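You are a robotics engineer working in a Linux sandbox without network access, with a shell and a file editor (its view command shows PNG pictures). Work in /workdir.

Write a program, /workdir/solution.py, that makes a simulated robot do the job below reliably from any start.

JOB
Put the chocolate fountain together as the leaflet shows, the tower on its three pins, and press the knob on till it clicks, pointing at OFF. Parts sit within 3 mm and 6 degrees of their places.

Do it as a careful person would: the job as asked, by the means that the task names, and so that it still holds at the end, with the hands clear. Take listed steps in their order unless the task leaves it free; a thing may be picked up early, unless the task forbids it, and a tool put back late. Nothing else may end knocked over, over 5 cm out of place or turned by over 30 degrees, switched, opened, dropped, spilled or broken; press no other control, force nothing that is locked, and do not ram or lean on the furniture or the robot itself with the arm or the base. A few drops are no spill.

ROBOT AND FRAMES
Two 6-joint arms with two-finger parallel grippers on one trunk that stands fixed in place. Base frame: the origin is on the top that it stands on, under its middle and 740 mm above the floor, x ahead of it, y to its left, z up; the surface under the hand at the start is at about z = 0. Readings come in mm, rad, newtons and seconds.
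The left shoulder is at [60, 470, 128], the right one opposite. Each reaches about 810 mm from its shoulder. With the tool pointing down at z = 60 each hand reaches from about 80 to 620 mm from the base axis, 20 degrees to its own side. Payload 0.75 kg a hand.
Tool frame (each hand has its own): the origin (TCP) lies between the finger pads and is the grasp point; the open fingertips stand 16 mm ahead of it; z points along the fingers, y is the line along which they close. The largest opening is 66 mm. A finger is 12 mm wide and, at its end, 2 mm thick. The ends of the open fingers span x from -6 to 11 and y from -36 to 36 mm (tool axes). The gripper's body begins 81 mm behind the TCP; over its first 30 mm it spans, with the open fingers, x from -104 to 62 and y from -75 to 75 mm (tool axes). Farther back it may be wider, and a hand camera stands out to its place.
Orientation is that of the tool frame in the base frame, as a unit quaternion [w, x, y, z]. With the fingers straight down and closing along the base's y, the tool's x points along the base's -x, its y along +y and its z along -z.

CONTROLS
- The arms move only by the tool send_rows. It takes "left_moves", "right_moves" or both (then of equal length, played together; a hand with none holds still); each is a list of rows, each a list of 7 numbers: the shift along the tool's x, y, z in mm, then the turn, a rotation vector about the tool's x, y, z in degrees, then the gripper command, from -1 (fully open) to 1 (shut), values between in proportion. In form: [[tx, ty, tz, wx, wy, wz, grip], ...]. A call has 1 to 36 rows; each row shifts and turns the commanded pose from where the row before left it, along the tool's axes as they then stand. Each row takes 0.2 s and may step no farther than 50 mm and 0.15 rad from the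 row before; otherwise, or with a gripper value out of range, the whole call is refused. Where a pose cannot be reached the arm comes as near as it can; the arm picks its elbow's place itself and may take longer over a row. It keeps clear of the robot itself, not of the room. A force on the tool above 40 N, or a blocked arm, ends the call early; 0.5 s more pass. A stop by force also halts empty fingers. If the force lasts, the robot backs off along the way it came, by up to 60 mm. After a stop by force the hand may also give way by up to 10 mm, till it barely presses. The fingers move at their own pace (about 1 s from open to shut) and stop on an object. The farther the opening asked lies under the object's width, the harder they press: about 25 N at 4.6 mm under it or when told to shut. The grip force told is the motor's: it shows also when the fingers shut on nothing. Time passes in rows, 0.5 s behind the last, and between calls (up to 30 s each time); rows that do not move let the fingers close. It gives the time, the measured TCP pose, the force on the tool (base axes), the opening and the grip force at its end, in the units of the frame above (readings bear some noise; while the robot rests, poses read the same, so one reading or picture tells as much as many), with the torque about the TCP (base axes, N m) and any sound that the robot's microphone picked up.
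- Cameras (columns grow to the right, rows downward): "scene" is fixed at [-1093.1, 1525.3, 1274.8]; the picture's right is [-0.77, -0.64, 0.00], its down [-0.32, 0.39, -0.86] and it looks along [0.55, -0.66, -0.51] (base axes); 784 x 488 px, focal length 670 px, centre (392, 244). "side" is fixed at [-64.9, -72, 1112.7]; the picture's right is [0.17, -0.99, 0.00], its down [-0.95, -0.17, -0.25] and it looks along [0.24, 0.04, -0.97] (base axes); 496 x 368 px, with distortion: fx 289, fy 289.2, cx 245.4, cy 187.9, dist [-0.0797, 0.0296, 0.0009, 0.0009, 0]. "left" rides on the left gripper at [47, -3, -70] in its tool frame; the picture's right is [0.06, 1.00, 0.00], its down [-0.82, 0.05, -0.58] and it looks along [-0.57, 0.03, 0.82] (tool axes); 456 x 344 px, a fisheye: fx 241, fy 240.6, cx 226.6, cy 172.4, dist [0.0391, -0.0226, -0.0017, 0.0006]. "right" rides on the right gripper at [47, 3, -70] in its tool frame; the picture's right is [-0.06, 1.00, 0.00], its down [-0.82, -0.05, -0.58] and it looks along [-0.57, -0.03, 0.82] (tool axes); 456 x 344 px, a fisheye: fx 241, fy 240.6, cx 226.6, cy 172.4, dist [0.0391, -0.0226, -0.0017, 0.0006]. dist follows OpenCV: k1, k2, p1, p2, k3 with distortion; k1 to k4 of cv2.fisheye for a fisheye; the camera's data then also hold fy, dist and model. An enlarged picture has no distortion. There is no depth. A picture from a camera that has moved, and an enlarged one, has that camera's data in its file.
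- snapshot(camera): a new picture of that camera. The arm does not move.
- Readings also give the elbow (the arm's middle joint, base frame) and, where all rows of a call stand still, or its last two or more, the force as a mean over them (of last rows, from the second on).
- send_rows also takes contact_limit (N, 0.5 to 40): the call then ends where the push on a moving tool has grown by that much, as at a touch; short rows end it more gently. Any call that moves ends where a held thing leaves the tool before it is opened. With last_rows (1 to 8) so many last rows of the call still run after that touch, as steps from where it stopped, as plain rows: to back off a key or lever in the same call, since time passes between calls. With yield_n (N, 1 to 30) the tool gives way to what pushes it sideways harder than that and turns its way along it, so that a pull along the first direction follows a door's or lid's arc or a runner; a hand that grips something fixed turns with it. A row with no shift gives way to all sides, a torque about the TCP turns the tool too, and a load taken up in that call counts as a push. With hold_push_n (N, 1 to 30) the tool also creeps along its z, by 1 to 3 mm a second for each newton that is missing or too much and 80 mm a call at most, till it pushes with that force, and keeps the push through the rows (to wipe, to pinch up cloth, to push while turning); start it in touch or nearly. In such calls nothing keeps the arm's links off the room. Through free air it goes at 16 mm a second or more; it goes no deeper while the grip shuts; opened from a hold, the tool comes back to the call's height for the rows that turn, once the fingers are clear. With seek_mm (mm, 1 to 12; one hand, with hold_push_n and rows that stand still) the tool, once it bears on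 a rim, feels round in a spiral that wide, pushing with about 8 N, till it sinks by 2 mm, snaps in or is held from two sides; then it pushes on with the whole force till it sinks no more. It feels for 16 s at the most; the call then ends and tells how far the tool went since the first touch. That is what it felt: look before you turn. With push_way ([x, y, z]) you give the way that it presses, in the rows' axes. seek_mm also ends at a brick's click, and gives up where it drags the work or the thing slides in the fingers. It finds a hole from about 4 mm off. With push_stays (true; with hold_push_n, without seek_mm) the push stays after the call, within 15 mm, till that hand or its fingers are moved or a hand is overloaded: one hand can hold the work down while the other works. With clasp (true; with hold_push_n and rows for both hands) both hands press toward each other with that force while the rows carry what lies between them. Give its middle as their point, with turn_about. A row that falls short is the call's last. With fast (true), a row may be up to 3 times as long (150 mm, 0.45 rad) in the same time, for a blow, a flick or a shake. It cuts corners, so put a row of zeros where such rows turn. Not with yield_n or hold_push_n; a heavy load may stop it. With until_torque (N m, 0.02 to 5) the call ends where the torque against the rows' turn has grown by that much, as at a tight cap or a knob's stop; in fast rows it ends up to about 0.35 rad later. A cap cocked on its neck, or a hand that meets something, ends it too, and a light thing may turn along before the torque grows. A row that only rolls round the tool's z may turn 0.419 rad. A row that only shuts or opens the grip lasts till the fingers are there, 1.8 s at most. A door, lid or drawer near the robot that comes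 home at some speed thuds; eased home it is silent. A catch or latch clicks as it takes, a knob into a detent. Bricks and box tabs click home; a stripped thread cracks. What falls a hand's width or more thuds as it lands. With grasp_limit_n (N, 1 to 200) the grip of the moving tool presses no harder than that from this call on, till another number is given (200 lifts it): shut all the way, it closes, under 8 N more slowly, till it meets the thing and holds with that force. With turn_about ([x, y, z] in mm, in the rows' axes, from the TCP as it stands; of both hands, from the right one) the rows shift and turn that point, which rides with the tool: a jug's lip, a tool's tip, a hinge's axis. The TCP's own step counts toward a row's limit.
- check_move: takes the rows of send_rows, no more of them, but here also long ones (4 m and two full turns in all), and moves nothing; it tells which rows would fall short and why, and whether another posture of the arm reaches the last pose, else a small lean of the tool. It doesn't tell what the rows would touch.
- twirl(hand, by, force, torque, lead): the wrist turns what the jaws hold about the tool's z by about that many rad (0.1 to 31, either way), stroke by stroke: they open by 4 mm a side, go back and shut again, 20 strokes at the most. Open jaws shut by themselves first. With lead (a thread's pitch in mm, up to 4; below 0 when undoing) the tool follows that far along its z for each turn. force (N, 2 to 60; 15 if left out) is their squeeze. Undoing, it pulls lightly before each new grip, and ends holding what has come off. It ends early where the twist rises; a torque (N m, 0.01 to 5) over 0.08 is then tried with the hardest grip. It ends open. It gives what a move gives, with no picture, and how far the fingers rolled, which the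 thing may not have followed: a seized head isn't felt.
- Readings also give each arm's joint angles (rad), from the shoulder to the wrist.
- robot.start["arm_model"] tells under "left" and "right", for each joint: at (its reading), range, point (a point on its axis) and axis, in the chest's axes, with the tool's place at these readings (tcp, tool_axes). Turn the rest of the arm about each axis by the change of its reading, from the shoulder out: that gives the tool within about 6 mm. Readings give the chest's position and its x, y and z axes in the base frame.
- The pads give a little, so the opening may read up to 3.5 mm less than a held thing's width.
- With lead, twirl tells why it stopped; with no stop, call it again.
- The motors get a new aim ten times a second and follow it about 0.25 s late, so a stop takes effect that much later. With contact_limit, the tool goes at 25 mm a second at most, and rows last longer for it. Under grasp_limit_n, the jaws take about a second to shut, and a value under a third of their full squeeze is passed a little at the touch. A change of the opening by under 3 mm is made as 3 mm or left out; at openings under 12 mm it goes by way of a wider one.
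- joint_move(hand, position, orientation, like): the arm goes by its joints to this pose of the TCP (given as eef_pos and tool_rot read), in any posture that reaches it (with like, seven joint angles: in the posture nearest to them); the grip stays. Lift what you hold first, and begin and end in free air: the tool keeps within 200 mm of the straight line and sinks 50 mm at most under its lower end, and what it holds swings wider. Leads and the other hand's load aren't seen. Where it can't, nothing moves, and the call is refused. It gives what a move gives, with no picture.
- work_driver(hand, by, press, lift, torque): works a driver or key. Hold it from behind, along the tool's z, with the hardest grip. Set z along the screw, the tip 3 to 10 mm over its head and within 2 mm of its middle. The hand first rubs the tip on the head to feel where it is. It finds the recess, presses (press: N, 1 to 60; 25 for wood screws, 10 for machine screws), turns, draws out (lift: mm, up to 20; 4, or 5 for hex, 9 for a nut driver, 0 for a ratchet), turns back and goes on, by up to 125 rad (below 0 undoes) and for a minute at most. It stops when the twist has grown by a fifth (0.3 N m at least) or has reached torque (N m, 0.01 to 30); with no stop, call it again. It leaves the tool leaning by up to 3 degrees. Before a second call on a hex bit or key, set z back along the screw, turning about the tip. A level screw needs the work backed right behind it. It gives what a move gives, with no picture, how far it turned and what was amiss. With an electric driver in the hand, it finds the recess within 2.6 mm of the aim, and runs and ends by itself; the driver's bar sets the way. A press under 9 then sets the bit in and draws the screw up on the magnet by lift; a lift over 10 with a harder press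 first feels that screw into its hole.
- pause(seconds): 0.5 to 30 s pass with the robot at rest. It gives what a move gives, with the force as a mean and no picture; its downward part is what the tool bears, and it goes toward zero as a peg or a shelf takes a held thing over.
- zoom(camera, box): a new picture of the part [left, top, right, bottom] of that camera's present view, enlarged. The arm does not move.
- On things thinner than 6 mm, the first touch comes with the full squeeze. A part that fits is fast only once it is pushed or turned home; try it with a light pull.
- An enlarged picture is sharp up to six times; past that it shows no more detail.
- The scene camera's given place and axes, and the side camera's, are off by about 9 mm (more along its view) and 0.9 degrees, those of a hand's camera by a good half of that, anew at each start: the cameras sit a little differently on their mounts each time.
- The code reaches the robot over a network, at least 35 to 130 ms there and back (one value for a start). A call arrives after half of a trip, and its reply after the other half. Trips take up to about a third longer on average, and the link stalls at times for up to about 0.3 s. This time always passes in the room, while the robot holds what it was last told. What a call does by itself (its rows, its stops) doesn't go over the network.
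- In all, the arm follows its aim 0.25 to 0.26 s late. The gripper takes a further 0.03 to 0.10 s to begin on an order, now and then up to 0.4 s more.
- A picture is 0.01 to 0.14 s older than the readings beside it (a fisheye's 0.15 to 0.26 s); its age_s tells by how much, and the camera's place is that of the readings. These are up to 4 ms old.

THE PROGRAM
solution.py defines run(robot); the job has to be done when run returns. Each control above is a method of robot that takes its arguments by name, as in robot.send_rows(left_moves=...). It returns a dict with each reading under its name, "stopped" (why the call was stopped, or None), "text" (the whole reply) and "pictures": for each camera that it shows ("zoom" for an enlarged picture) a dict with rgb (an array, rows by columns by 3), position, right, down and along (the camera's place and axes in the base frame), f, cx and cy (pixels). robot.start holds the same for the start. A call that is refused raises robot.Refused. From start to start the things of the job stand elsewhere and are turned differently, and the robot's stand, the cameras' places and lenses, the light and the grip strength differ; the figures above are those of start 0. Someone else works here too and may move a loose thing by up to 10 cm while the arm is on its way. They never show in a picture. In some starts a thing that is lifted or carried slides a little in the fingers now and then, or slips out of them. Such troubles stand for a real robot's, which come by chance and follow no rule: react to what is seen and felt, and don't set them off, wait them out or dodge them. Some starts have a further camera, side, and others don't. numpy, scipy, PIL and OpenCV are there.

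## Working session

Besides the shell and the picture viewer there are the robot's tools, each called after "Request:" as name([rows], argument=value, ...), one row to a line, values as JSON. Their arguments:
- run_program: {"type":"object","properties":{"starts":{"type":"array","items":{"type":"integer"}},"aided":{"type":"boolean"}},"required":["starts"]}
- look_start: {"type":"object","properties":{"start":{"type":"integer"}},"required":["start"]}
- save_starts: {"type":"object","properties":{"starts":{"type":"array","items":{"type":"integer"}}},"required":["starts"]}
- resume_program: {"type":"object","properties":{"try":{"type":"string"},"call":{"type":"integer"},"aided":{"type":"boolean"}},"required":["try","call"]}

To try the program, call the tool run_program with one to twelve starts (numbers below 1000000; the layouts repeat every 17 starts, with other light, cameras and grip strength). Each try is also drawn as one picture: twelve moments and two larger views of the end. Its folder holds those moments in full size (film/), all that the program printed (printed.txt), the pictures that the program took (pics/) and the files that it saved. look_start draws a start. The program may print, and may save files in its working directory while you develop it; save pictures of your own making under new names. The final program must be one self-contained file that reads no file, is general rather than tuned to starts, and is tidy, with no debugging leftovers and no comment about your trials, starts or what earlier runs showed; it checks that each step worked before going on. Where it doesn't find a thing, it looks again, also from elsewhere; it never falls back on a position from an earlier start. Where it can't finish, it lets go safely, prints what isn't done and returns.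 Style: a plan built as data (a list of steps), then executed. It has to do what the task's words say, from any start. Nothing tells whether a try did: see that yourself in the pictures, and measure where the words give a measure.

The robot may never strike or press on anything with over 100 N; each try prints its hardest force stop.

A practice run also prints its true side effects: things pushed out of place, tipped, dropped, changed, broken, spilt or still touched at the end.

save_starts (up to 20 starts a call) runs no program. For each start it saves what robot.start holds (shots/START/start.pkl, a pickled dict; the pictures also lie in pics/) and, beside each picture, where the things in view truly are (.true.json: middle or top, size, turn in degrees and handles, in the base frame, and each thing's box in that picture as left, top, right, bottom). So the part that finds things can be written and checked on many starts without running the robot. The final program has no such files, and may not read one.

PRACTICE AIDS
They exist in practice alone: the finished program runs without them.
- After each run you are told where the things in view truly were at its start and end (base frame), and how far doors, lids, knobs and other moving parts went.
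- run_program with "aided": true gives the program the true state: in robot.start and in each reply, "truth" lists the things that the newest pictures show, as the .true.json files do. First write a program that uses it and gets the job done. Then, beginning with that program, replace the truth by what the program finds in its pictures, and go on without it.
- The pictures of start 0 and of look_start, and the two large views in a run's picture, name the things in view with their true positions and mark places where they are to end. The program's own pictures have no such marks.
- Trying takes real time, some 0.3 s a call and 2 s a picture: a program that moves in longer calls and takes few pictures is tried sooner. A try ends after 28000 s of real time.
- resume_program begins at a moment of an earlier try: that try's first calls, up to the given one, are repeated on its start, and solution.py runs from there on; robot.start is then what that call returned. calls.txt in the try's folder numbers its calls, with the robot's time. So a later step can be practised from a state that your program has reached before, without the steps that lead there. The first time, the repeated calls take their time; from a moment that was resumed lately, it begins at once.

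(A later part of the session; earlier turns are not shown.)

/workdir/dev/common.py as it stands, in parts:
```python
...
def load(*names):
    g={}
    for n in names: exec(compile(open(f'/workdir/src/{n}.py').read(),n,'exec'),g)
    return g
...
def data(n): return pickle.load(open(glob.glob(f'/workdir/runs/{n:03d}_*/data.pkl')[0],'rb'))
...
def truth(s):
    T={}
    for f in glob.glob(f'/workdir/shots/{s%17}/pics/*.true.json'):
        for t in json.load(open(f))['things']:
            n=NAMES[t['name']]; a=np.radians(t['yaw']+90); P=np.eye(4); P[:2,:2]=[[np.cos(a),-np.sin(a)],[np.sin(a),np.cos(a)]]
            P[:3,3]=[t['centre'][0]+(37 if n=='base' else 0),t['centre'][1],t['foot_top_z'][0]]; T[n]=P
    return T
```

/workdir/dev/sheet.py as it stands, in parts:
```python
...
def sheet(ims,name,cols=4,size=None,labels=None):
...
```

```bash
cd /workdir && cat src/d_pictures.py src/e_arm.py
```

```text
# ----------------------------------------------------------------------------------------------
# Pictures, and fitting a shape's edges to them
# ----------------------------------------------------------------------------------------------


class Picture:
    """One picture with its lens. Points are given in the camera's frame."""

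    def __init__(self, data):
        self.rgb = np.ascontiguousarray(data["rgb"])
        self.size = np.array(self.rgb.shape[1::-1])
        self.f = np.array([data["f"], data.get("fy", data["f"])])
        self.centre = np.array([data["cx"], data["cy"]]) - PIXEL_CENTRE
        self.bend = data["dist"] if data.get("model") == "fisheye" else None
        self.levels = {}

    def project(self, points):
        points = np.atleast_2d(points)
        if self.bend is None:
            return points[:, :2] / np.maximum(points[:, 2:], 1e-3) * self.f + self.centre
        r = norm(points[:, :2], axis=1) + 1e-9
        angle = np.arctan2(r, points[:, 2]).clip(0, 1.5)
        bent = angle * np.polyval([*self.bend[::-1], 1], angle ** 2)
        return points[:, :2] * (bent / r)[:, None] * self.f + self.centre

    def rays(self, pixels):
        xy = (np.atleast_2d(pixels) - self.centre) / self.f
        if self.bend is None:
            return unit(np.column_stack([xy, np.ones(len(xy))]))
        bent = norm(xy, axis=1) + 1e-9
        angle = bent
        for _ in range(5):
            angle = bent / np.polyval([*self.bend[::-1], 1], angle ** 2)
        return np.column_stack([xy * (np.sin(angle) / bent)[:, None], np.cos(angle)])

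    def holds(self, pixels, margin=3):
        inside = ((pixels >= margin) & (pixels <= self.size - 1 - margin)).all(1)
        return inside if self.bend is None else inside & (norm((pixels - self.centre) / self.f, axis=1) < 1.05)

    def slopes(self, level):
        """The colour slopes at 1 / 2**level of the size, with their direction as a doubled angle."""
        if level not in self.levels:
            image = np.sqrt(self.rgb.astype(np.float32) + 4)
            for _ in range(level):
                image = cv2.pyrDown(image)
            image = cv2.GaussianBlur(image, (0, 0), 0.9 if level == 0 else 0.5)
            gx, gy = (cv2.Sobel(image, cv2.CV_32F, *order, scale=0.125) for order in ((1, 0), (0, 1)))
            self.levels[level] = np.dstack([(gx * gx - gy * gy).sum(2), (2 * gx * gy).sum(2)])
        return self.levels[level]

    def edge_profiles(self, level, pixels, normals, reach):
        """How much of an edge there is at each step along the normals."""
        steps = np.arange(-reach, reach + 1)[None, :, None]
        line = pixels[:, None] / 2 ** level + steps * normals[:, None]
        tangents = normals[:, None, ::-1] * [-1, 1]
        slopes = sum(cv2.remap(self.slopes(level), (line + k * tangents).astype(np.float32), None, cv2.INTER_LINEAR)
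                     for k in (-1.5, 0, 1.5)) / 3
        doubled = np.column_stack([normals[:, 0] ** 2 - normals[:, 1] ** 2, 2 * normals[:, 0] * normals[:, 1]])
        return np.sqrt(np.maximum((slopes * doubled[:, None]).sum(2), 0))


PIXEL_CENTRE = 0.5
EDGE_HALF = 0.12    # the slope at which an edge counts by half


def clearness(slope):
    return slope ** 2 / (slope ** 2 + EDGE_HALF ** 2)


def hidden(shape, pose, points):
    """Which points of the camera's frame a shape at this pose hides from the camera."""
    back = inv(pose)
    local = apply(back, points)
    return np.any([solid.hides(back[:3, 3], local) for solid in shape], axis=0)


class Outline:
    """The edges of a shape that one picture should show, with the shape at a pose in the camera's frame."""

    def __init__(self, picture, shape, pose, others, spacing=5):
        self.picture = picture
        eye = inv(pose)[:3, 3]
        step = np.clip(spacing * norm(eye) / picture.f[0], 0.8, 8)
        points, tangents, outward = (np.vstack(a) for a in zip(*(solid.edges(eye, step) for solid in shape)))
        seen = apply(pose, points)
        keep = (seen[:, 2] > 15) & picture.holds(picture.project(seen))
        points, tangents, lifted = points[keep], tangents[keep], apply(pose, points + 0.12 * outward)[keep]
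        keep = np.ones(len(points), bool)
        for other, other_pose in [(shape, pose), *others]:
            keep[keep] = ~hidden(other, other_pose, lifted[keep])
        self.points, self.tangents = points[keep], tangents[keep]

    def pixels(self, pose):
        return self.picture.project(apply(pose, self.points))

    def normals(self, pose):
        along = unit(self.picture.project(apply(pose, self.points + 0.05 * self.tangents)) - self.pixels(pose))
        return along[:, ::-1] * [-1, 1]

    def rates(self, pose):
        """How the pixels move with each of the pose's six freedoms."""
        pixels = self.pixels(pose)
        return np.dstack([(self.pixels(pose @ nudge(1e-4 * e)) - pixels) / 1e-4 for e in np.eye(6)])

    def find_edges(self, pose, level, reach):
        """Offsets (pixels) and weights of the edges that cross each point's normal."""
        profile = self.picture.edge_profiles(level, self.pixels(pose), self.normals(pose), reach + 1)
        before, here, after = profile[:, :-2], profile[:, 1:-1], profile[:, 2:]
        peak = (here > before) & (here >= after)
        fine = 0.5 * (before - after) / np.minimum(before - 2 * here + after, -1e-9)
        return (np.arange(-reach, reach + 1) + np.where(peak, fine, 0)) * 2 ** level, peak * clearness(here)

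    def shifts(self, pose, level, reach, count):
        """The shifts across the picture, up to some pixels, at which the outline meets most edges."""
        slopes = self.picture.slopes(level)
        reach = int(reach / 2 ** level) + 1
        pad = reach + 2
        pixels = np.round(self.pixels(pose) / 2 ** level).astype(int) + pad
        normals = self.normals(pose)
        bins = np.round(np.arctan2(normals[:, 1], normals[:, 0]) / np.pi * 12).astype(int) % 12
        score = np.zeros((2 * reach + 1,) * 2, np.float32)
        for b in np.unique(bins):
            doubled = np.float32([np.cos(b * np.pi / 6), np.sin(b * np.pi / 6)])
            across = np.maximum(slopes @ doubled - 0.5 * norm(slopes, axis=2), 0)
            answer = np.pad(across / (across + 2 * EDGE_HALF ** 2), pad, constant_values=0.1)
            for u, v in pixels[bins == b]:
                score += answer[v - reach:v + reach + 1, u - reach:u + reach + 1]
        v, u = np.nonzero(score >= cv2.dilate(score, np.ones((5, 5))))
        best = np.argsort(-score[v, u])[:count]
        best = best[score[v, u][best] >= 0.75 * score.max()]
        return (np.column_stack([u, v])[best] - reach) * 2.0 ** level


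class Fit:
    """A shape's pose in the camera's frame, drawn from a guess with a spread onto the edges of pictures."""

    def __init__(self, pictures, shape, guess, spread, others=(), pose=None):
        self.pictures, self.shape, self.others = pictures, shape, others
        self.guess, self.prior = guess, inv(spread + np.diag([1e-4] * 3 + [1e-8] * 3))
        self.pose = guess if pose is None else pose
        self.information = np.zeros((6, 6))
        self.pull = np.zeros(6)
        self.match, self.count = 0.0, 0

    def outlines(self, spacing=5):
        outlines = [Outline(picture, self.shape, self.pose, self.others, spacing) for picture in self.pictures]
        return [outline for outline in outlines if len(outline.points) >= 6]

    def settle(self, widths):
        """Draws the outline to edges within ever smaller widths (pixels)."""
        for width in widths:
            level = int(np.clip(np.log2(width / 1.5), 0, 3))
            terms = []
            for outline in self.outlines(5 if level == 0 else 8):
                rates = np.einsum("nik,ni->nk", outline.rates(self.pose), outline.normals(self.pose))
                offsets, weights = outline.find_edges(self.pose, level, int(3 * width / 2 ** level) + 2)
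                terms.append((rates, offsets, weights))
            if not terms:
                self.match, self.count = 0.0, 0
                return self
            rates, offsets, weights = (np.vstack(a) for a in zip(*terms))
            strayed = six_of(inv(self.guess) @ self.pose)
            change = np.zeros(6)
            for _ in range(6):
                near = weights * np.exp(-0.5 * ((offsets - (rates @ change)[:, None]) / width) ** 2)
                total = near.sum(1)
                aim = (near * offsets).sum(1) / (total + 1e-9)
                trust = total / (total + 0.25) / (2 * width) ** 2
                self.information = rates.T @ (rates * trust[:, None])
                pull = rates.T @ (trust * aim)
                change = np.linalg.solve(self.information + self.prior, pull - self.prior @ strayed)
            self.pull = pull - self.information @ change
            self.pose = self.pose @ nudge(change)
            self.match, self.count = near.max(1).mean(), len(near)
        return self

    def surprise(self):
        strayed = six_of(inv(self.guess) @ self.pose)
        return strayed @ self.prior @ strayed


def fit_shape(pictures, shape, guess, spread, others=(), tries=3):
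    """The best fit near a guess: shifts across the first picture are searched, the rest is drawn in."""
    best = Fit(pictures, shape, guess, spread, others)
    outline = Outline(pictures[0], shape, guess, others, 6)
    if len(outline.points) < 6:
        return best
    rates = outline.rates(guess)
    shift_rate = rates.mean(0)
    shift_spread = shift_rate @ spread @ shift_rate.T + np.eye(2)
    gain = spread @ shift_rate.T @ inv(shift_spread)
    rest = spread - gain @ shift_rate @ spread
    across = np.einsum("nik,ni->nk", rates, outline.normals(guess))
    blur = np.sqrt(np.einsum("nk,kl,nl->n", across, rest, across).mean())
    extent = outline.pixels(guess).std(0).max()
    level = int(np.clip(np.log2(min(max(blur, 1), extent / 8) + 1e-3), 0, 3))
    reach = min(3 * np.sqrt(np.linalg.eigvalsh(shift_spread)[-1]) + 2, 200)
    widths = [w for w in (12, 8, 5, 3.3, 2.2) if w <= max(1.5 * 2 ** level, min(blur, extent / 8), 2.2)] + [1.5, 1.1]
    fits = []
    for shift in outline.shifts(guess, level, reach, tries):
        pose = guess @ nudge(gain @ shift)
        missing = outline.pixels(guess).mean(0) + shift - outline.pixels(pose).mean(0)
        fits.append(Fit(pictures, shape, guess, spread, others, pose @ nudge(gain @ missing)).settle(widths))
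    return max(fits, key=lambda fit: fit.match - 0.002 * fit.surprise()).settle([1.1])
# ----------------------------------------------------------------------------------------------
# An arm's links, in a frame at its shoulder
# ----------------------------------------------------------------------------------------------

SIDES = ("left", "right")
OTHER = {"left": "right", "right": "left"}
UPPER_ARM, FOREARM, HAND = np.array([60.0, 0.0, 300.0]), 299.7, 199.7
JOINTS_LOW = np.array([-1.29, -1.2, 0.45, -2.7, 0.2, -2.9])     # clear of stops, body and singular postures
JOINTS_HIGH = np.array([1.29, 1.17, 2.7, 2.7, 2.13, 2.9])
JOINT_LEVERS = np.array([450.0, 450.0, 400.0, 150.0, 200.0, 60.0])
FULLY_OPEN = 65.9


def links(joints):
    """The joints' axes, a point on each, and the tool's pose."""
    waist = rot_z(joints[0])
    elbow = waist @ rot_y(joints[1]) @ UPPER_ARM
    forearm = waist @ rot_y(joints[1] + joints[2] - np.pi / 2)
    wrist = elbow + FOREARM * forearm[:, 0]
    bent = forearm @ rot_x(joints[3]) @ rot_y(joints[4])
    tool = bent @ rot_x(joints[5]) @ rot_y(np.pi / 2)
    axes = np.array([UP, waist[:, 1], waist[:, 1], forearm[:, 0], bent[:, 1], bent[:, 0]])
    points = np.array([0 * UP, 0 * UP, elbow, wrist, wrist, wrist])
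    return axes, points, frame(wrist + HAND * tool[:, 2], tool)


def solve_joints(tool):
    """The joints for a tool pose, elbow up and wrist bent forward; out of reach the arm is straight."""
    wrist = tool[:3, 3] - HAND * tool[:3, 2]
    upper = norm(UPPER_ARM)
    far = np.clip(norm(wrist), 50, upper + FOREARM - 1e-6)
    rise = np.arctan2(wrist[2], np.hypot(wrist[0], wrist[1]))
    waist = heading(wrist)
    shoulder = np.arctan2(UPPER_ARM[2], UPPER_ARM[0]) - rise - np.arccos((upper ** 2 + far ** 2 - FOREARM ** 2) / (2 * upper * far))
    pitch = np.arccos((FOREARM ** 2 + far ** 2 - upper ** 2) / (2 * FOREARM * far)) - rise
    w = (rot_z(waist) @ rot_y(pitch)).T @ tool[:3, :3] @ rot_y(-np.pi / 2)
    return np.array([waist, shoulder, pitch - shoulder + np.pi / 2,
                     np.arctan2(w[1, 0], -w[2, 0]), np.arccos(np.clip(w[0, 0], -1, 1)), np.arctan2(w[0, 1], w[0, 2])])


def strain(joints):
    """How awkward a posture is; infinite beyond the joints' limits."""
    room = np.minimum(joints - JOINTS_LOW, JOINTS_HIGH - joints)
    return np.inf if room.min() < 0 else (np.exp(-room / 0.15).sum() + 0.1 * joints[3] ** 2 + 0.05 * joints[5] ** 2)


def pointing(azimuth, tilt):
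    """Tool axes with the fingers leaning from straight down toward an azimuth, and closing level."""
    return rot_z(azimuth) @ rot_y(np.pi - tilt)


def finger_balls(gap):
    """Small balls (x, y, z, radius) along the fingers' edges, in the tool's frame."""
    depths = [15, 6, -4, -15, -26, -38, -50, -63, -76]
    sections = [np.interp(depths, [-76, -45, -26, 16], edge) for edge in
                ([-28, -28, -15, 0.8], [22, 30, 17, 8.8], [5, 5, 5, 0.8], [23, 23, 19, 0.8])]
    return np.array([(x, side * (gap / 2 + y), z, 1.0) for z, x0, x1, y0, y1 in zip(depths, *sections)
                     for x in (x0, x1) for y in (y0, y1) for side in (-1, 1)])


HAND_BALLS = np.array([*((0, y, -100, 23) for y in range(-57, 58, 19)), (48, 0, -82, 20), (30, 0, -98, 20),
                       (-45, 0, -118, 26), (-80, -12, -128, 30), (-80, 12, -128, 30),
                       (0, 0, -135, 40), (0, 0, -168, 38), (0, 0, -200, 42)], float)


def arm_balls(shoulder, joints, tool_balls):
    """Balls that hold the arm, followed by those that ride with its tool, in the base frame."""
    _, points, tool = links(joints)
    elbow, wrist = points[2], points[3]
    centres = np.vstack([np.outer([0.3, 0.55, 0.8, 1], elbow), elbow + np.outer(np.arange(1, 6) / 6, wrist - elbow),
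                         apply(tool, tool_balls[:, :3])])
    return np.column_stack([apply(shoulder, centres), np.concatenate([[50, 40, 45, 55, 50, 45, 38, 38, 38], tool_balls[:, 3]])])
```

```bash
cd /workdir && cat src/f_world.py src/g_motion.py src/h_planning.py
```

```text
# ----------------------------------------------------------------------------------------------
# What is known of the world: a tree of poses with one Kalman filter over all their errors
# ----------------------------------------------------------------------------------------------

JOINT_ERRORS = np.diag(rad([0.8, 0.6, 0.7, 2.0, 1.2, 2.2]) ** 2)
FOOT_ERROR = spread_of(2.5, 0.25)
MOUNT_ERROR = spread_of(4.5, 0.5)
WOBBLE = spread_of(0.6, 0.15)       # what no calibration explains; it changes as the joints move
WOBBLE_RANGE = 0.6
FIT_ERROR = spread_of(0.08, 0.05)


class World:
    """Each name has a pose in its parent's frame (None is the base frame) and six errors in its own."""

    def __init__(self):
        self.parent, self.local, self.slot = {}, {}, {}
        self.spread = np.zeros((0, 0))
        self.joints, self.joint_errors = {}, {}

    def add_arm(self, side, shoulder, joints, mount):
        self.joints[side], self.joint_errors[side] = joints, np.zeros(6)
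        self.put(side + " shoulder", None, frame(shoulder), FOOT_ERROR)
        self.put(side + " joints", side + " shoulder", np.eye(4), JOINT_ERRORS)
        self.put(side, side + " joints", np.eye(4), WOBBLE)
        self.put(side + " camera", side, mount, MOUNT_ERROR)

    def put(self, name, parent, local, spread):
        """Sets a pose anew, forgetting all that was known of it."""
        if name not in self.slot:
            self.slot[name] = slice(len(self.spread), len(self.spread) + 6)
            self.spread = block_diag(self.spread, spread)
        slot = self.slot[name]
        self.spread[slot], self.spread[:, slot] = 0, 0
        self.spread[slot, slot] = spread
        self.parent[name], self.local[name] = parent, local

    def loosen(self, name, spread):
        self.spread[self.slot[name], self.slot[name]] += spread

    def trace(self, name):
        """A pose in the base frame, and how it moves with each of the errors."""
        if name is None:
            return np.eye(4), np.zeros((6, len(self.spread)))
        pose, rates = self.trace(self.parent[name])
        if name.endswith(" joints"):
            side = name.split()[0]
            axes, points, tool = links(self.joints[side] + self.joint_errors[side])
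            rates[:, self.slot[name]] = adjoint(pose) @ np.hstack([np.cross(points, axes), axes]).T
            return pose @ tool, rates
        pose = pose @ self.local[name]
        rates[:, self.slot[name]] = adjoint(pose)
        return pose, rates

    def relate(self, name, seen_from):
        (pose, rates), (origin, origin_rates) = self.trace(name), self.trace(seen_from)
        return inv(origin) @ pose, adjoint(inv(pose)) @ (rates - origin_rates)

    def pose(self, name, seen_from=None):
        return self.relate(name, seen_from)[0]

    def doubt(self, name, seen_from=None):
        rates = self.relate(name, seen_from)[1]
        return rates @ self.spread @ rates.T

    def hang(self, name, parent):
        """From now on the thing moves with another parent."""
        local, rates = self.relate(name, parent)
        change = np.eye(len(self.spread))
        change[self.slot[name]] = rates
        self.spread = change @ self.spread @ change.T
        self.parent[name], self.local[name] = parent, local

    def move_arm(self, side, joints):
        kept = np.exp(-norm(joints - self.joints[side]) / WOBBLE_RANGE)
        slot = self.slot[side]
        self.spread[slot] *= kept
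        self.spread[:, slot] *= kept
        self.loosen(side, (1 - kept ** 2) * WOBBLE)
        self.local[side] = nudge(kept * six_of(self.local[side]))
        self.joints[side] = joints

    def learn(self, name, seen_from, pose, information, pull=np.zeros(6)):
        """Takes in a measured pose with its information matrix and the pull that was left on it."""
        expected, rates = self.relate(name, seen_from)
        shared = self.spread @ rates.T
        gain = shared @ inv(information @ (rates @ shared + FIT_ERROR) + np.eye(6))
        change = gain @ (information @ six_of(inv(expected) @ pose) + pull)
        self.spread -= gain @ information @ shared.T
        self.spread = (self.spread + self.spread.T) / 2
        for each, slot in self.slot.items():
            if each.endswith(" joints"):
                self.joint_errors[each.split()[0]] += change[slot]
            else:
                self.local[each] = self.local[each] @ nudge(change[slot])

    def joints_for(self, side, tool):
        """The joint readings at which the tool truly has this pose."""
        return solve_joints(inv(self.local[side + " shoulder"]) @ tool @ inv(self.local[side])) - self.joint_errors[side]

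    def balls(self, side, joints, tool_balls):
        return arm_balls(self.local[side + " shoulder"], joints + self.joint_errors[side], tool_balls)
# ----------------------------------------------------------------------------------------------
# Moving the arms. Their joints are soft and stick, so each is led by what it would lag.
# ----------------------------------------------------------------------------------------------

OPEN, SHUT = -1.0, 1.0
ROWS_PER_CALL = 36
ROW_UNITS = np.repeat([1, 180 / np.pi], 3)


class Trouble(Exception):
    """Something did not go as planned."""


def read_pose(reply, side):
    w, x, y, z = reply[side + "_tool_rot"]
    return frame(reply[side + "_eef_pos"], Rotation.from_quat([x, y, z, w]).as_matrix())


def expected_lag(joints):
    """How far the joints sag from their command, and how wide their friction's dead band is."""
    load = np.hypot(*links(joints)[1][3, :2]) / 500
    return rad([0, 0.9 * load - 0.1, 0.25, 0, 0.05, 0]), rad([0.1, 0.5 + 0.5 * load, 0.35, 0.1, 0.2, 0.15])


class Arms:
    """Sends joint paths as rows and keeps the world's joint readings up to date."""

    def __init__(self, robot, world):
        self.robot, self.world, self.reply = robot, world, robot.start
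        self.aim, self.shoulder = {}, {}
        self.grip = dict.fromkeys(SIDES, OPEN)
        self.extra_lead = {side: np.zeros((2, 6)) for side in SIDES}
        self.aim_unsure = set(SIDES)
        for side in SIDES:
            picture, tool = robot.start["pictures"][side], read_pose(robot.start, side)
            shoulder = np.add(robot.start["chest position"], robot.start["arm_model"][side]["point"][1])
            axes = Rotation.from_matrix(np.column_stack([picture[k] for k in ("right", "down", "along")])).as_matrix()
            self.aim[side], self.shoulder[side] = tool, frame(shoulder)
            world.add_arm(side, shoulder, self.read_joints(side), inv(tool) @ frame(picture["position"], axes))

    def read_joints(self, side):
        return solve_joints(inv(self.shoulder[side]) @ read_pose(self.reply, side))

    def gap(self, side):
        return self.reply[side + "_finger_gap"]

    def take(self, reply):
        if "left_eef_pos" in reply:
            self.reply = reply
            for side in SIDES:
                self.world.move_arm(side, self.read_joints(side))
        return reply

    def command(self, side, joints, ways):
        """The pose to command so that joints moving in these ways (-1, 0, 1) come to these readings."""
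        sag, band = expected_lag(joints)
        down, up = self.extra_lead[side]
        lead = (up + down) / 2 - sag + ways * np.maximum(band + (up - down) / 2, 0)
        return self.shoulder[side] @ links(joints + lead)[2]

    def send(self, side, poses, **options):
        rows = []
        for pose in poses:
            step = six_of(inv(self.aim[side]) @ pose)
            parts = int(max(norm(step[:3]) / 48, norm(step[3:]) / 0.145)) + 1
            for k in range(parts):
                row = np.round(six_of(inv(self.aim[side]) @ pose) / (parts - k) * ROW_UNITS, 1)
                self.aim[side] = self.aim[side] @ nudge(row / ROW_UNITS)
                rows.append([*row.tolist(), self.grip[side]])
        for first in range(0, len(rows), ROWS_PER_CALL):
            reply = self.take(self.robot.send_rows(**{side + "_moves": rows[first:first + ROWS_PER_CALL]}, **options))
            cut_short = reply["stopped"] or next((key for key in reply if "out of reach" in key), None)
            if cut_short:
                self.aim[side] = read_pose(reply, side)
                self.aim_unsure.add(side)
                raise Trouble(f"the {side} arm stopped short: {cut_short}")

    def follow(self, side, path, learning):
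        """Goes through joint readings, one to a row, and then eases the lead off."""
        path = np.vstack([self.world.joints[side], path])
        needed = np.abs(path - path[0]).max(0) * JOINT_LEVERS > 0.3
        ways = np.sign(np.diff(path, axis=0)) * needed
        rows = [(path[0], ways[0]), *zip(path[1:], ways), (path[-1], ways[-1]), (path[-1], np.zeros(6))]
        self.send(side, [self.command(side, *row) for row in rows])
        missed = np.clip(path[-1] - self.world.joints[side], -0.01, 0.01) * learning * [0.6, 1, 1, 0.4, 0.5, 0.3]
        self.extra_lead[side] += missed * np.array([ways[-1] < 0, ways[-1] > 0])

    def swing(self, side, stops, pace):
        """Goes by straight lines of the joints through some stops, at up to so many mm a row."""
        stops = np.vstack([self.world.joints[side], stops])
        run = np.concatenate([[0], np.cumsum(norm(np.diff(stops, axis=0) * [450, 450, 400, 280, 280, 280], axis=1) + 1e-6)])
        count = int(1.4 * run[-1] / pace) + 3
        speed = np.minimum(1, np.sin((np.arange(count) + 0.5) / count * np.pi) * 1.5)
        reached = np.cumsum(speed) / speed.sum() * run[-1]
        self.extra_lead[side] *= 0.6
        self.follow(side, np.column_stack([np.interp(reached, run, column) for column in stops.T]), 0.4)

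    def glide(self, side, goal, pace=6.0, learning=0.6):
        """Takes the tool along a straight line to a true pose, at so many mm a row."""
        start = self.world.pose(side)
        step = six_of(inv(start) @ goal)
        count = int(max(norm(step[:3]), 200 * norm(step[3:])) / pace) + 1
        shares = np.concatenate([np.arange(1, count), [count - 0.25] * (count > 1), [count]]) / count
        path = np.array([self.world.joints_for(side, start @ nudge(share * step)) for share in shares])
        if (path < JOINTS_LOW - 0.04).any() or (path > JOINTS_HIGH + 0.04).any():
            raise Trouble(f"the {side} arm cannot reach along its line")
        self.follow(side, path, learning)

    def miss(self, side, goal, point):
        """How far a point that rides with the tool is from where the goal would put it."""
        return apply(goal, point) - apply(self.world.pose(side), point)

    def trim(self, side, goal, point=TIP, within=0.4, tries=6):
        """Glides to a pose again and again till a point of the tool is there."""
        for _ in range(tries):
            if norm(self.miss(side, goal, point) * [1, 1, 0.4]) < within and norm(rotvec(inv(goal) @ self.world.pose(side))) < 0.015:
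                return
            self.glide(side, goal)

    def set_grip(self, side, grip):
        self.grip[side] = grip
        self.send(side, [self.aim[side]] * 3)

    def regain_aim(self, side):
        """After a stop the commanded pose is not known exactly; a move by the joints sets it anew."""
        if side in self.aim_unsure:
            pose = read_pose(self.reply, side)
            x, y, z, w = Rotation.from_matrix(pose[:3, :3]).as_quat().tolist()
            self.take(self.robot.joint_move(hand=side, position=pose[:3, 3].tolist(), orientation=[w, x, y, z],
                                            like=self.reply[side + "_joint angles"]))
            self.aim[side] = pose
            self.aim_unsure.remove(side)
# ----------------------------------------------------------------------------------------------
# Keeping clear: postures, paths and places to look from
# ----------------------------------------------------------------------------------------------

TRAVEL_ROOM = 18.0
UNSEEN = [Block(box((-400, 900), (-900, 900), (-10, 175)), drawn=False),    # what may stand where nothing is known yet
          Block([(x, y, z) for x, z in ((390, 0), (520, 275), (900, 275), (900, 0)) for y in (-900, 900)], drawn=False)]


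class Room:
    """What is in the way of one arm, as the world stands now, and what that arm holds."""

    def __init__(self, world, side, gap=FULLY_OPEN, held=None, without=(), other_joints=None, surveyed=True):
        self.world, self.side = world, side
        carried = [name for name in BULKS if world.parent.get(name) in SIDES]
        self.obstacles = [(inv(world.pose(name)), block) for name in BULKS if name in world.slot
                          and name not in (*without, *carried) for block in BULKS[name]]
        self.obstacles += [(inv(pose), block) for pose, block in ROBOT_BULKS]
        self.obstacles += [(np.eye(4), block) for block in UNSEEN if not surveyed]
        self.feet = [(inv(world.pose(each + " shoulder")), block) for each in SIDES for block in ARM_FOOT]
        self.wall = apply(world.pose("leaflet"), (193, 0, 0))[0] if "leaflet" in world.slot else 700.0
        self.tool_balls = np.vstack([HAND_BALLS, finger_balls(gap), self.load(side) if held is None else held])
        other = OTHER[side]
        other_balls = np.vstack([HAND_BALLS, [(0, y, z, r) for y in (-35, 35) for z, r in ((0, 22), (-50, 35))], self.load(other)[::3]])
        self.other = world.balls(other, world.joints[other] if other_joints is None else other_joints, other_balls)

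    def load(self, side):
        held = [name for name in BULKS if self.world.parent.get(name) == side]
        return np.vstack([np.zeros((0, 4)), *(part_balls(name, self.world.local[name]) for name in held)])

    def free(self, points, obstacles=None):
        """How far points are from everything that stands."""
        return np.min([block.distance(apply(back, points)) for back, block in obstacles or self.obstacles], axis=0)

    def from_other_arm(self, points):
        return (cdist(points, self.other[:, :3]) - self.other[:, 3]).min(1)

    def room(self, postures):
        """The least distance between the arm and anything else, for each posture."""
        balls = np.array([self.world.balls(self.side, joints, self.tool_balls) for joints in postures])
        points, radii = balls[:, 4:, :3].reshape(-1, 3), balls[:, 4:, 3].ravel()
        free = np.min([self.free(points, self.obstacles + self.feet), points[:, 2], self.wall - points[:, 0],
                       self.from_other_arm(points) - 15], axis=0)
        return (free - radii).reshape(len(balls), -1).min(1)

    def passable(self, stops):
        """Whether straight lines of the joints through the stops keep their distance; near the ends it may be less."""
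        path = np.vstack([np.linspace(a, b, int(np.abs((b - a) * JOINT_LEVERS).sum() / 20) + 2) for a, b in zip(stops, stops[1:])])
        run = np.concatenate([[0], np.cumsum(norm(np.diff(path, axis=0) * JOINT_LEVERS, axis=1))])
        first, last = self.room(path[[0, -1]])
        wanted = np.minimum(TRAVEL_ROOM, np.minimum(first - 1 + 0.1 * run, last - 1 + 0.1 * (run[-1] - run)))
        return all((self.room(path[k::4]) >= wanted[k::4]).all() for k in range(min(4, len(path))))

    def exits(self, joints):
        """Postures above and behind one, to go by."""
        tool = links(joints)[2]
        back = -unit(tool[:3, 3] * [1, 1, 0])
        poses = [shifted(tool, up * UP + way * back) for up, way in ((50, 0), (110, 0), (110, 60), (190, 20), (190, 120), (280, 100))]
        return [[]] + [[q] for q in map(solve_joints, poses) if strain(q) < np.inf and self.passable([joints, q])]

    def route(self, goal):
        """The stops of a clear way from the present joints to a goal."""
        start = self.world.joints[self.side]
        if self.passable([start, goal]):
            return [goal]
        ends = list(product(self.exits(start), self.exits(goal)))
        random = np.random.default_rng(0)
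        detours = [[]] + [[(start + goal) / 2 + random.normal([0, -0.45, 0, 0, 0, 0], [0.35, 0.25, 0.3, 0.3, 0.3, 0.3])] for _ in range(25)]
        routes = [[start, *a, *via, *b, goal] for a, b in ends for via in detours if not via or strain(via[0]) < np.inf]
        routes.sort(key=lambda stops: norm(np.diff(stops, axis=0) * JOINT_LEVERS, axis=1).sum() + 100 * len(stops))
        routes = [stops for stops in routes if self.room(stops[1:-1] or [goal]).min() > TRAVEL_ROOM][:150]
        for stops in routes:
            if self.passable(stops):
                return stops[1:]
        raise Trouble(f"no clear way for the {self.side} arm")

    def viewpoints(self, target, slants, distances, size=40.0, bearing=None):
        """Postures, best first, whose camera has a point in clear sight in the free part of its picture.

        Slants are the wished angles of the line of sight from straight down, the first liked best.
        """
        mount = self.world.local[self.side + " camera"]
        sight = mount[:3, :3] @ rot_x(rad(14)) @ UP
        offset = np.arctan2(-sight[0], sight[2])
        options = []
        for (i, slant), (k, distance), azimuth in product(enumerate(slants), enumerate(distances), around(24)):
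            axes = pointing(azimuth, rad(slant) - offset)
            eye = target - distance * axes @ sight
            joints = self.world.joints_for(self.side, frame(eye - axes @ mount[:3, 3], axes))
            aside = 0 if bearing is None else 3 * np.cos(azimuth - bearing) ** 2
            travel = 0.15 * norm(joints - self.world.joints[self.side])
            options.append((strain(joints) + 0.4 * i + 0.4 * k + aside + travel, joints, eye))
        for cost, joints, eye in sorted(options, key=lambda option: option[0]):
            if cost == np.inf:
                return
            line = eye + np.outer(np.linspace(0.1, 1 - size / norm(target - eye), 20), target - eye)
            if self.room([joints])[0] > TRAVEL_ROOM + 5 and self.free(line).min() > 0 and self.from_other_arm(line).min() > 0:
                yield joints


def part_balls(name, pose):
    corners = apply(pose, np.vstack([block.corners for block in BULKS[name]]))
    return np.column_stack([corners, np.zeros(len(corners))])
```

```bash
cd /workdir && cat dev/common.py dev/sheet.py dev/mock.py dev/p1.py dev/t11.py dev/t5.py; ls runs runs/013_start102 runs/013_start102/pics | head -80; cat shots/2/pics/000_scene.true.json | head -c 2500
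```

```text
import sys,glob,pickle,json,time
sys.path.insert(0,'/workdir/dev')
from sheet import sheet
def load(*names):
    g={}
    for n in names: exec(compile(open(f'/workdir/src/{n}.py').read(),n,'exec'),g)
    return g
import numpy as np
np.set_printoptions(precision=2,suppress=True,linewidth=200)
def data(n): return pickle.load(open(glob.glob(f'/workdir/runs/{n:03d}_*/data.pkl')[0],'rb'))
import cv2
def draw(G,pic,items,scale=1,others=()):
    im=cv2.resize(pic.rgb,None,fx=scale,fy=scale,interpolation=cv2.INTER_CUBIC)
    cols=[(0,255,0),(0,255,255),(255,0,255),(255,255,0),(60,120,255)]
    for k,(shape,pose) in enumerate(items):
        o=G['Outline'](pic,shape,pose,[x for j,x in enumerate(items) if j!=k]+list(others),6/scale)
        for u,v in (o.pixels(pose)+0.5)*scale-0.5: cv2.circle(im,(int(round(u*8)),int(round(v*8))),5,cols[k%5],-1,cv2.LINE_AA,3)
    return im
def campose(p):
    R=np.array([p['right'],p['down'],p['along']]).T; u,_,v=np.linalg.svd(R); T=np.eye(4); T[:3,:3]=u@v; T[:3,3]=p['position']; return T
NAMES={'fountain basin':'basin','fountain auger':'auger','fountain tower':'tower','large fountain tier':'large','middle fountain tier':'middle','small fountain tier':'small','fountain crown':'crown','fountain knob':'knob','fountain base':'base','auger stand':'stand','leaflet':'leaflet'}
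def truth(s):
    T={}
    for f in glob.glob(f'/workdir/shots/{s%17}/pics/*.true.json'):
        for t in json.load(open(f))['things']:
            n=NAMES[t['name']]; a=np.radians(t['yaw']+90); P=np.eye(4); P[:2,:2]=[[np.cos(a),-np.sin(a)],[np.sin(a),np.cos(a)]]
            P[:3,3]=[t['centre'][0]+(37 if n=='base' else 0),t['centre'][1],t['foot_top_z'][0]]; T[n]=P
    return T
import cv2,numpy as np
def sheet(ims,name,cols=4,size=None,labels=None):
    out=[]
    for i,im in enumerate(ims):
        im=np.ascontiguousarray(im)
        if size: 
            s=min(size[0]/im.shape[1],size[1]/im.shape[0]); im=cv2.resize(im,None,fx=s,fy=s,interpolation=cv2.INTER_AREA if s<1 else cv2.INTER_CUBIC)
        out.append(im)
    W=max(i.shape[1] for i in out); H=max(i.shape[0] for i in out)
    rows=(len(out)+cols-1)//cols; S=np.zeros((rows*H,cols*W,3),np.uint8)
    for i,im in enumerate(out):
        y,x=i//cols*H,i%cols*W; S[y:y+im.shape[0],x:x+im.shape[1]]=im
        if labels: cv2.putText(S,str(labels[i]),(x+3,y+14),0,0.45,(0,255,255),1,cv2.LINE_AA)
    cv2.imwrite('/workdir/v/'+name+'.png',S[:,:,::-1])
"""kinematic stand-in for the robot, no pictures"""
from common import *
import kin
from scipy.spatial.transform import Rotation as Rot
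class Refused(Exception): pass
class Mock:
    Refused=Refused
    def __init__(s,start):
        s.start=pickle.load(open(f'/workdir/shots/{start}/start.pkl','rb')); s.T={h:kin.pose(s.start,h) for h in kin.SH}; s.rows=0
    def reply(s):
        r=dict(s.start)
        for h,T in s.T.items():
            x,y,z,w=Rot.from_matrix(T[:3,:3]).as_quat(); r[h+'_eef_pos']=T[:3,3].tolist(); r[h+'_tool_rot']=[w,x,y,z]
        r['stopped']=None; return r
    def send_rows(s,left_moves=(),right_moves=(),**k):
        for h,rows in (('left',left_moves),('right',right_moves)):
            for r in rows:
                assert np.linalg.norm(r[:3])<=50 and np.linalg.norm(np.radians(r[3:6]))<=0.15
                s.T[h]=s.T[h]@kin.frame(r[:3],kin.rot(np.radians(r[3:6]))); s.rows+=1
        return s.reply()
    def joint_move(s,**k): return s.reply()
    def snapshot(s,camera): return s.reply()
import pickle,time
def run(robot):
    np.set_printoptions(precision=2,suppress=True,linewidth=200)
    W=World(); A=Arms(robot,W); pics=[]
    for s in SIDES: A.regain_aim(s)
    def go(s,q):
        t=time.time(); r=Room(W,s,surveyed=False).route(q); print(s,len(r),q,round(time.time()-t,2)); A.swing(s,r,35)
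    HOME=np.array([0,-0.55,1.55,0,1.6,0])
    go('right',HOME)
    for s,pts in (('left',[(400,130),(580,330),(300,430),(140,220),(560,60)]),('right',[(260,-90),(470,-170),(260,-320),(70,-200),(560,-200)])):
        for k,p in enumerate(pts):
            q=next(Room(W,s,surveyed=False).viewpoints(np.array([*p,0.]),(20,10,30,40,50),(430,380,480),size=260),None)
            if q is None: print('none',p); continue
            go(s,q); pics.append(dict(robot.snapshot(camera=s)['pictures'][s],side=s,joints=dict(W.joints)))
        go(s,HOME)
    pickle.dump(dict(pics=pics,start=robot.start),open('data.pkl','wb'))
from common import *
def colours(rgb):
    logs = np.log(cv2.GaussianBlur(rgb.astype(np.float32), (0, 0), 1.0) + 8)
    features = np.dstack([logs[..., 0] - logs[..., 1], logs[..., 1] - logs[..., 2], logs[..., 0]])
    red,yellow,light=features.transpose(2,0,1)
    woody = (red > 0.12) & (red < 0.6) & (yellow > 0.4) & (light > 4)
    wood=np.median(features[woody],axis=0)
    red, yellow, light = (features / [wood[0],wood[1],1] - [0,0,wood[2]]).transpose(2,0,1)
    return wood,dict(pale=(yellow<0.45)&(red<0.62)&(light>-0.9), red=(red>2.6)&(light>-0.55), brown=(red>0.9)&(light<-0.55)&(yellow<0.95*red))
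ims=[];lab=[]
for s,ii in ((102,(0,5)),(103,(3,8)),(105,(0,7)),(106,(1,5)),(110,(0,7)),(112,(3,8)),(116,(3,6)),(117,(4,5))):
    D=pickle.load(open(f'/workdir/runs/013_start{s}/data.pkl','rb'))
    for i in ii:
        rgb=D['pics'][i]['rgb']; wood,M=colours(rgb); print(s,i,wood)
        im=rgb.copy()
        for k,c in (('pale',(0,255,255)),('red',(255,0,255)),('brown',(0,255,0))): im[M[k]]=(0.5*im[M[k]]+0.5*np.array(c)).astype(np.uint8)
        ims.append(im); lab.append(f'{s} {i}')
sheet(ims,'a',4,labels=lab)
from common import *
G=load('a_geometry','b_shapes','c_parts','d_pictures'); globals().update(G)
import kin
class Placed:
    def __init__(s,solid,T): s.s,s.T,s.B=solid,T,inv(T)
    def edges(s,eye,step):
        p,t,o=s.s.edges(apply(s.B,eye),step); return apply(s.T,p),t@s.T[:3,:3].T,o@s.T[:3,:3].T
    def hides(s,eye,pts):
        d=unit(eye-pts); c=s.T[:3,3]+[0,0,40]-pts; near=norm(c-d*(c*d).sum(1)[:,None],axis=1)<160
        out=np.zeros(len(pts),bool); out[near]=s.s.hides(apply(s.B,eye),apply(s.B,pts[near])); return out
def fingers(p,mount):
    best=None
    for dz in (-6,-3,0,3,6):
        f=fit_shape([p],finger_shape(65.9),mount@nudge([0,0,dz,0,0,0]),np.diag([4.5,4.5,2,.005,.005,.005])**2)
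        if best is None or f.match>best.match: best=f
    return best
if __name__=='__main__':
  out={}
  for s in (2,19,45):
    D=pickle.load(open(f'/workdir/runs/007_start{s}/data.pkl','rb')); T=truth(s)
    print(s,list(D['start']['pictures']))
    NM={'large':'large tier','middle':'middle tier','small':'small tier'}
    world=[Placed(x,T[n]) for n in T if n not in('leaflet','stand','auger') for x in SHAPES[NM.get(n,n)][:(4 if n=='base' else 1)]]
    res=[]; own={}
    for p in D['pics']:
        h=p['cam']; pic=Picture(p); M=kin.pose(p['read'],h); C=campose(p)
        if h not in own: f=fingers(pic,inv(C)@M); own[h]=f.pose; print(h,'mount',f.match,six_of(inv(inv(C)@M)@f.pose))
        # spread about the camera
        A=np.eye(6); A[:3,3:]=np.cross(np.eye(3),M[:3,3]+[0,0,150]).T*-1
        S=np.diag([8,8,8,.035,.035,.035])**2
        c=M[:3,3]+[0,0,150]; A=np.eye(6); A[:3,3:]=np.array([[0,-c[2],c[1]],[c[2],0,-c[0]],[-c[1],c[0],0]])
        f=fit_shape([pic],world,inv(C),A@S@A.T,[(finger_shape(65.9),own[h])],tries=4)
        res.append(dict(h=h,tag=p['tag'],read=p['read'],cmd=p['cmd'][h],M=M,C=C,true=inv(f.pose),info=f.information,match=f.match,own=own[h]))
    print(np.array([r['match'] for r in res]))
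    out[s]=res
  pickle.dump(out,open('/workdir/dev/armdata.pkl','wb'))
runs:
002_start2
003_start3
004_start2
005_start2
006_start2
007_start19
007_start2
007_start45
008_start2
009_start3
010_start21
010_start8
011_start8
012_start8
013_start102
013_start103
013_start105
013_start106
013_start110
013_start112
013_start116
013_start117

runs/013_start102:
calls.txt
data.pkl
film
film.png
pics
printed.txt
solution.py

runs/013_start102/pics:
000_left.json
000_left.png
000_right.json
000_right.png
000_scene.json
000_scene.png
000_side.json
000_side.png
006_left.json
006_left.png
009_left.json
009_left.png
012_left.json
012_left.png
015_left.json
015_left.png
018_left.json
018_left.png
023_right.json
023_right.png
025_right.json
025_right.png
028_right.json
028_right.png
031_right.json
031_right.png
034_right.json
034_right.png
{"time_s": 0.0, "things": [{"name": "fountain basin", "centre": [280.0, 441.0, 17.0], "size": [172.0, 172.0, 34.0], "yaw": 172.0, "tilt": 0, "foot_top_z": [0.0, 34.0], "box": [191, 173, 279, 237]}, {"name": "fountain auger", "centre": [553.0, 274.0, 92.0], "size": [22.0, 22.0, 160.0], "yaw": -115.0, "tilt": 0, "foot_top_z": [12.0, 172.0], "box": [389, 145, 401, 208]}, {"name": "fountain tower", "centre": [459.0, 413.0, 83.0], "size": [80.0, 80.0, 166.0], "yaw": 47.0, "tilt": 0, "foot_top_z": [0.0, 166.0], "box": [302, 122, 339, 201]}, {"name": "large fountain tier", "centre": [313.0, -31.0, 19.0], "size": [124.0, 124.0, 38.0], "yaw": -77.0, "tilt": 0, "foot_top_z": [0.0, 38.0], "box": [348, 344, 421, 410]}, {"name": "middle fountain tier", "centre": [569.0, 140.0, 17.0], "size": [100.0, 100.0, 34.0], "yaw": 106.0, "tilt": 0, "foot_top_z": [0.0, 34.0], "box": [415, 225, 466, 265]}, {"name": "small fountain tier", "centre": [460.0, -11.0, 15.0], "size":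 [78.0, 78.0, 30.0], "yaw": 57.0, "tilt": 0, "foot_top_z": [0.0, 30.0], "box": [423, 306, 467, 344]}, {"name": "fountain crown", "centre": [452.0, -204.0, 14.0], "size": [58.0, 58.0, 28.0], "yaw": 49.0, "tilt": 0, "foot_top_z": [0.0, 28.0], "box": [499, 386, 535, 421]}, {"name": "fountain knob", "centre": [186.0, 228.0, 9.0], "size": [29.0, 29.0, 17.0], "yaw": -91.0, "tilt": 0, "foot_top_z": [0.0, 17.0], "box": [237, 297, 254, 315]}, {"name": "leaflet", "centre": [658.0, -216.0, 133.0], "size": [420.0, 193.0, 265.0], "yaw": -86.0, "tilt": 0, "foot_top_z": [0.0, 265.0], "box": [483, 163, 784, 466]}, {"name": "fountain base", "centre": [373.0, 150.0, 45.0], "size": [144.0, 218.0, 90.0], "yaw": -90.0, "tilt": 0, "foot_top_z": [0.0, 90.0], "box": [295, 235, 410, 328]}, {"name": "auger stand", "centre": [553.0, 274.0, 13.0], "size": [70.0, 70.0, 25.0], "yaw": -115.0, "tilt": 0, "foot_top_z": [0.0, 25.0], "box": [376, 191, 414, 222]}]}
```

View /workdir/start0/pics/000_side.png

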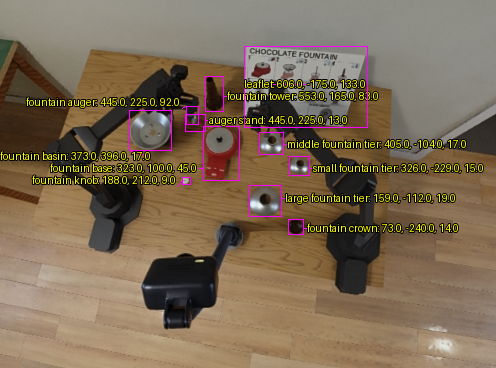

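```bash
cd /workdir && cat > dev/t12.py <<'E'
from common import *
ims=[];lab=[]
for s,ii in ((102,(0,1,4,6,9)),(105,(0,1,2,6)),(112,(0,1,9))):
    D=pickle.load(open(f'/workdir/runs/013_start{s}/data.pkl','rb'))
    for i in ii:
        ims.append(D['pics'][i]['rgb']); lab.append(f'{s} {i}')
print({k:v for k,v in D['pics'][0].items() if k!='rgb'})
sheet(ims,'a',4,labels=lab)
E
python dev/t12.py; for s in $(seq 0 16); do python - <<E
import sys; sys.path.insert(0,'dev')
from common import *
T=truth($s); print($s,' '.join(f"{k[:4]}({v[0,3]:.0f},{v[1,3]:.0f})" for k,v in sorted(T.items())))
E
done
```

```text
{'position': array([290.3, 226.6, 400.9]), 'right': array([0.67, 0.75, 0.  ]), 'down': array([ 0.62, -0.56,  0.55]), 'along': array([ 0.41, -0.36, -0.84]), 'f': 241.0, 'cx': 226.6, 'cy': 172.4, 'fy': 240.6, 'dist': array([ 0.04, -0.02, -0.  ,  0.  ]), 'model': 'fisheye', 'age_s': 0.22, 'side': 'left', 'joints': {'left': array([-0.8 ,  0.17,  1.  , -0.  ,  2.  , -0.02]), 'right': array([-0.  , -0.55,  1.55,  0.  ,  1.6 ,  0.  ])}}
0 auge(445,225) base(360,100) basi(373,396) crow(73,-240) knob(188,212) larg(159,-112) leaf(606,-175) midd(405,-104) smal(326,-229) stan(445,225) towe(553,165)
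1 auge(395,275) base(310,150) basi(305,447) crow(381,-180) knob(66,162) larg(174,-37) leaf(558,-95) midd(327,-35) smal(96,-179) stan(395,275) towe(531,248)
2 auge(553,274) base(410,150) basi(280,441) crow(452,-204) knob(186,228) larg(313,-31) leaf(658,-216) midd(569,140) smal(460,-11) stan(553,274) towe(459,413)
3 auge(356,250) base(260,100) basi(191,312) crow(116,-331) knob(47,212) larg(144,-57) leaf(514,-267) midd(289,-104) smal(-6,-144) stan(356,250) towe(448,374)
4 auge(577,204) base(410,150) basi(282,432) crow(492,-183) knob(579,322) larg(305,-65) leaf(662,-108) midd(456,-13) smal(343,-207) stan(577,204) towe(674,424)
5 auge(520,287) base(410,150) basi(263,433) crow(417,-172) knob(193,195) larg(291,-9) leaf(655,-208) midd(437,-29) smal(250,-164) stan(520,287) towe(485,465)
6 auge(557,157) base(410,150) basi(287,464) crow(401,-239) knob(196,254) larg(362,-16) leaf(669,-150) midd(499,-98) smal(229,-178) stan(557,157) towe(606,478)
7 auge(557,247) base(410,150) basi(259,402) crow(447,-257) knob(161,219) larg(237,-37) leaf(636,-62) midd(440,-71) smal(336,-231) stan(557,247) towe(539,370)
8 auge(454,179) base(360,0) basi(297,272) crow(451,-333) knob(108,145) larg(246,-159) leaf(622,-271) midd(395,-212) smal(136,-335) stan(454,179) towe(584,180)
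9 auge(479,297) base(410,150) basi(277,436) crow(494,-153) knob(176,237) larg(160,-4) leaf(673,-138) midd(459,-1) smal(321,-219) stan(479,297) towe(617,357)
10 auge(427,292) base(310,150) basi(253,362) crow(286,-219) knob(124,320) larg(173,-22) leaf(572,-200) midd(478,127) smal(152,-226) stan(427,292) towe(426,461)
11 auge(575,174) base(410,150) basi(353,436) crow(472,-125) knob(213,264) larg(298,-44) leaf(632,-205) midd(440,-4) smal(267,-209) stan(575,174) towe(531,444)
12 auge(579,237) base(410,150) basi(342,450) crow(346,-213) knob(174,216) larg(239,-43) leaf(651,-145) midd(434,-86) smal(229,-203) stan(579,237) towe(612,362)
13 auge(503,306) base(410,150) basi(322,412) crow(449,-160) knob(251,256) larg(183,-22) leaf(645,-181) midd(571,171) smal(304,-206) stan(503,306) towe(508,455)
14 auge(547,203) base(410,150) basi(361,516) crow(474,-211) knob(231,180) larg(130,76) leaf(665,-156) midd(470,-84) smal(191,-173) stan(547,203) towe(379,312)
15 auge(550,201) base(410,150) basi(305,457) crow(133,-137) knob(488,-12) larg(360,-8) leaf(682,-178) midd(210,-14) smal(345,-183) stan(550,201) towe(604,335)
16 auge(506,282) base(410,150) basi(321,444) crow(431,-144) knob(117,192) larg(286,-42) leaf(664,-132) midd(468,-10) smal(276,-209) stan(506,282) towe(657,294)
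```

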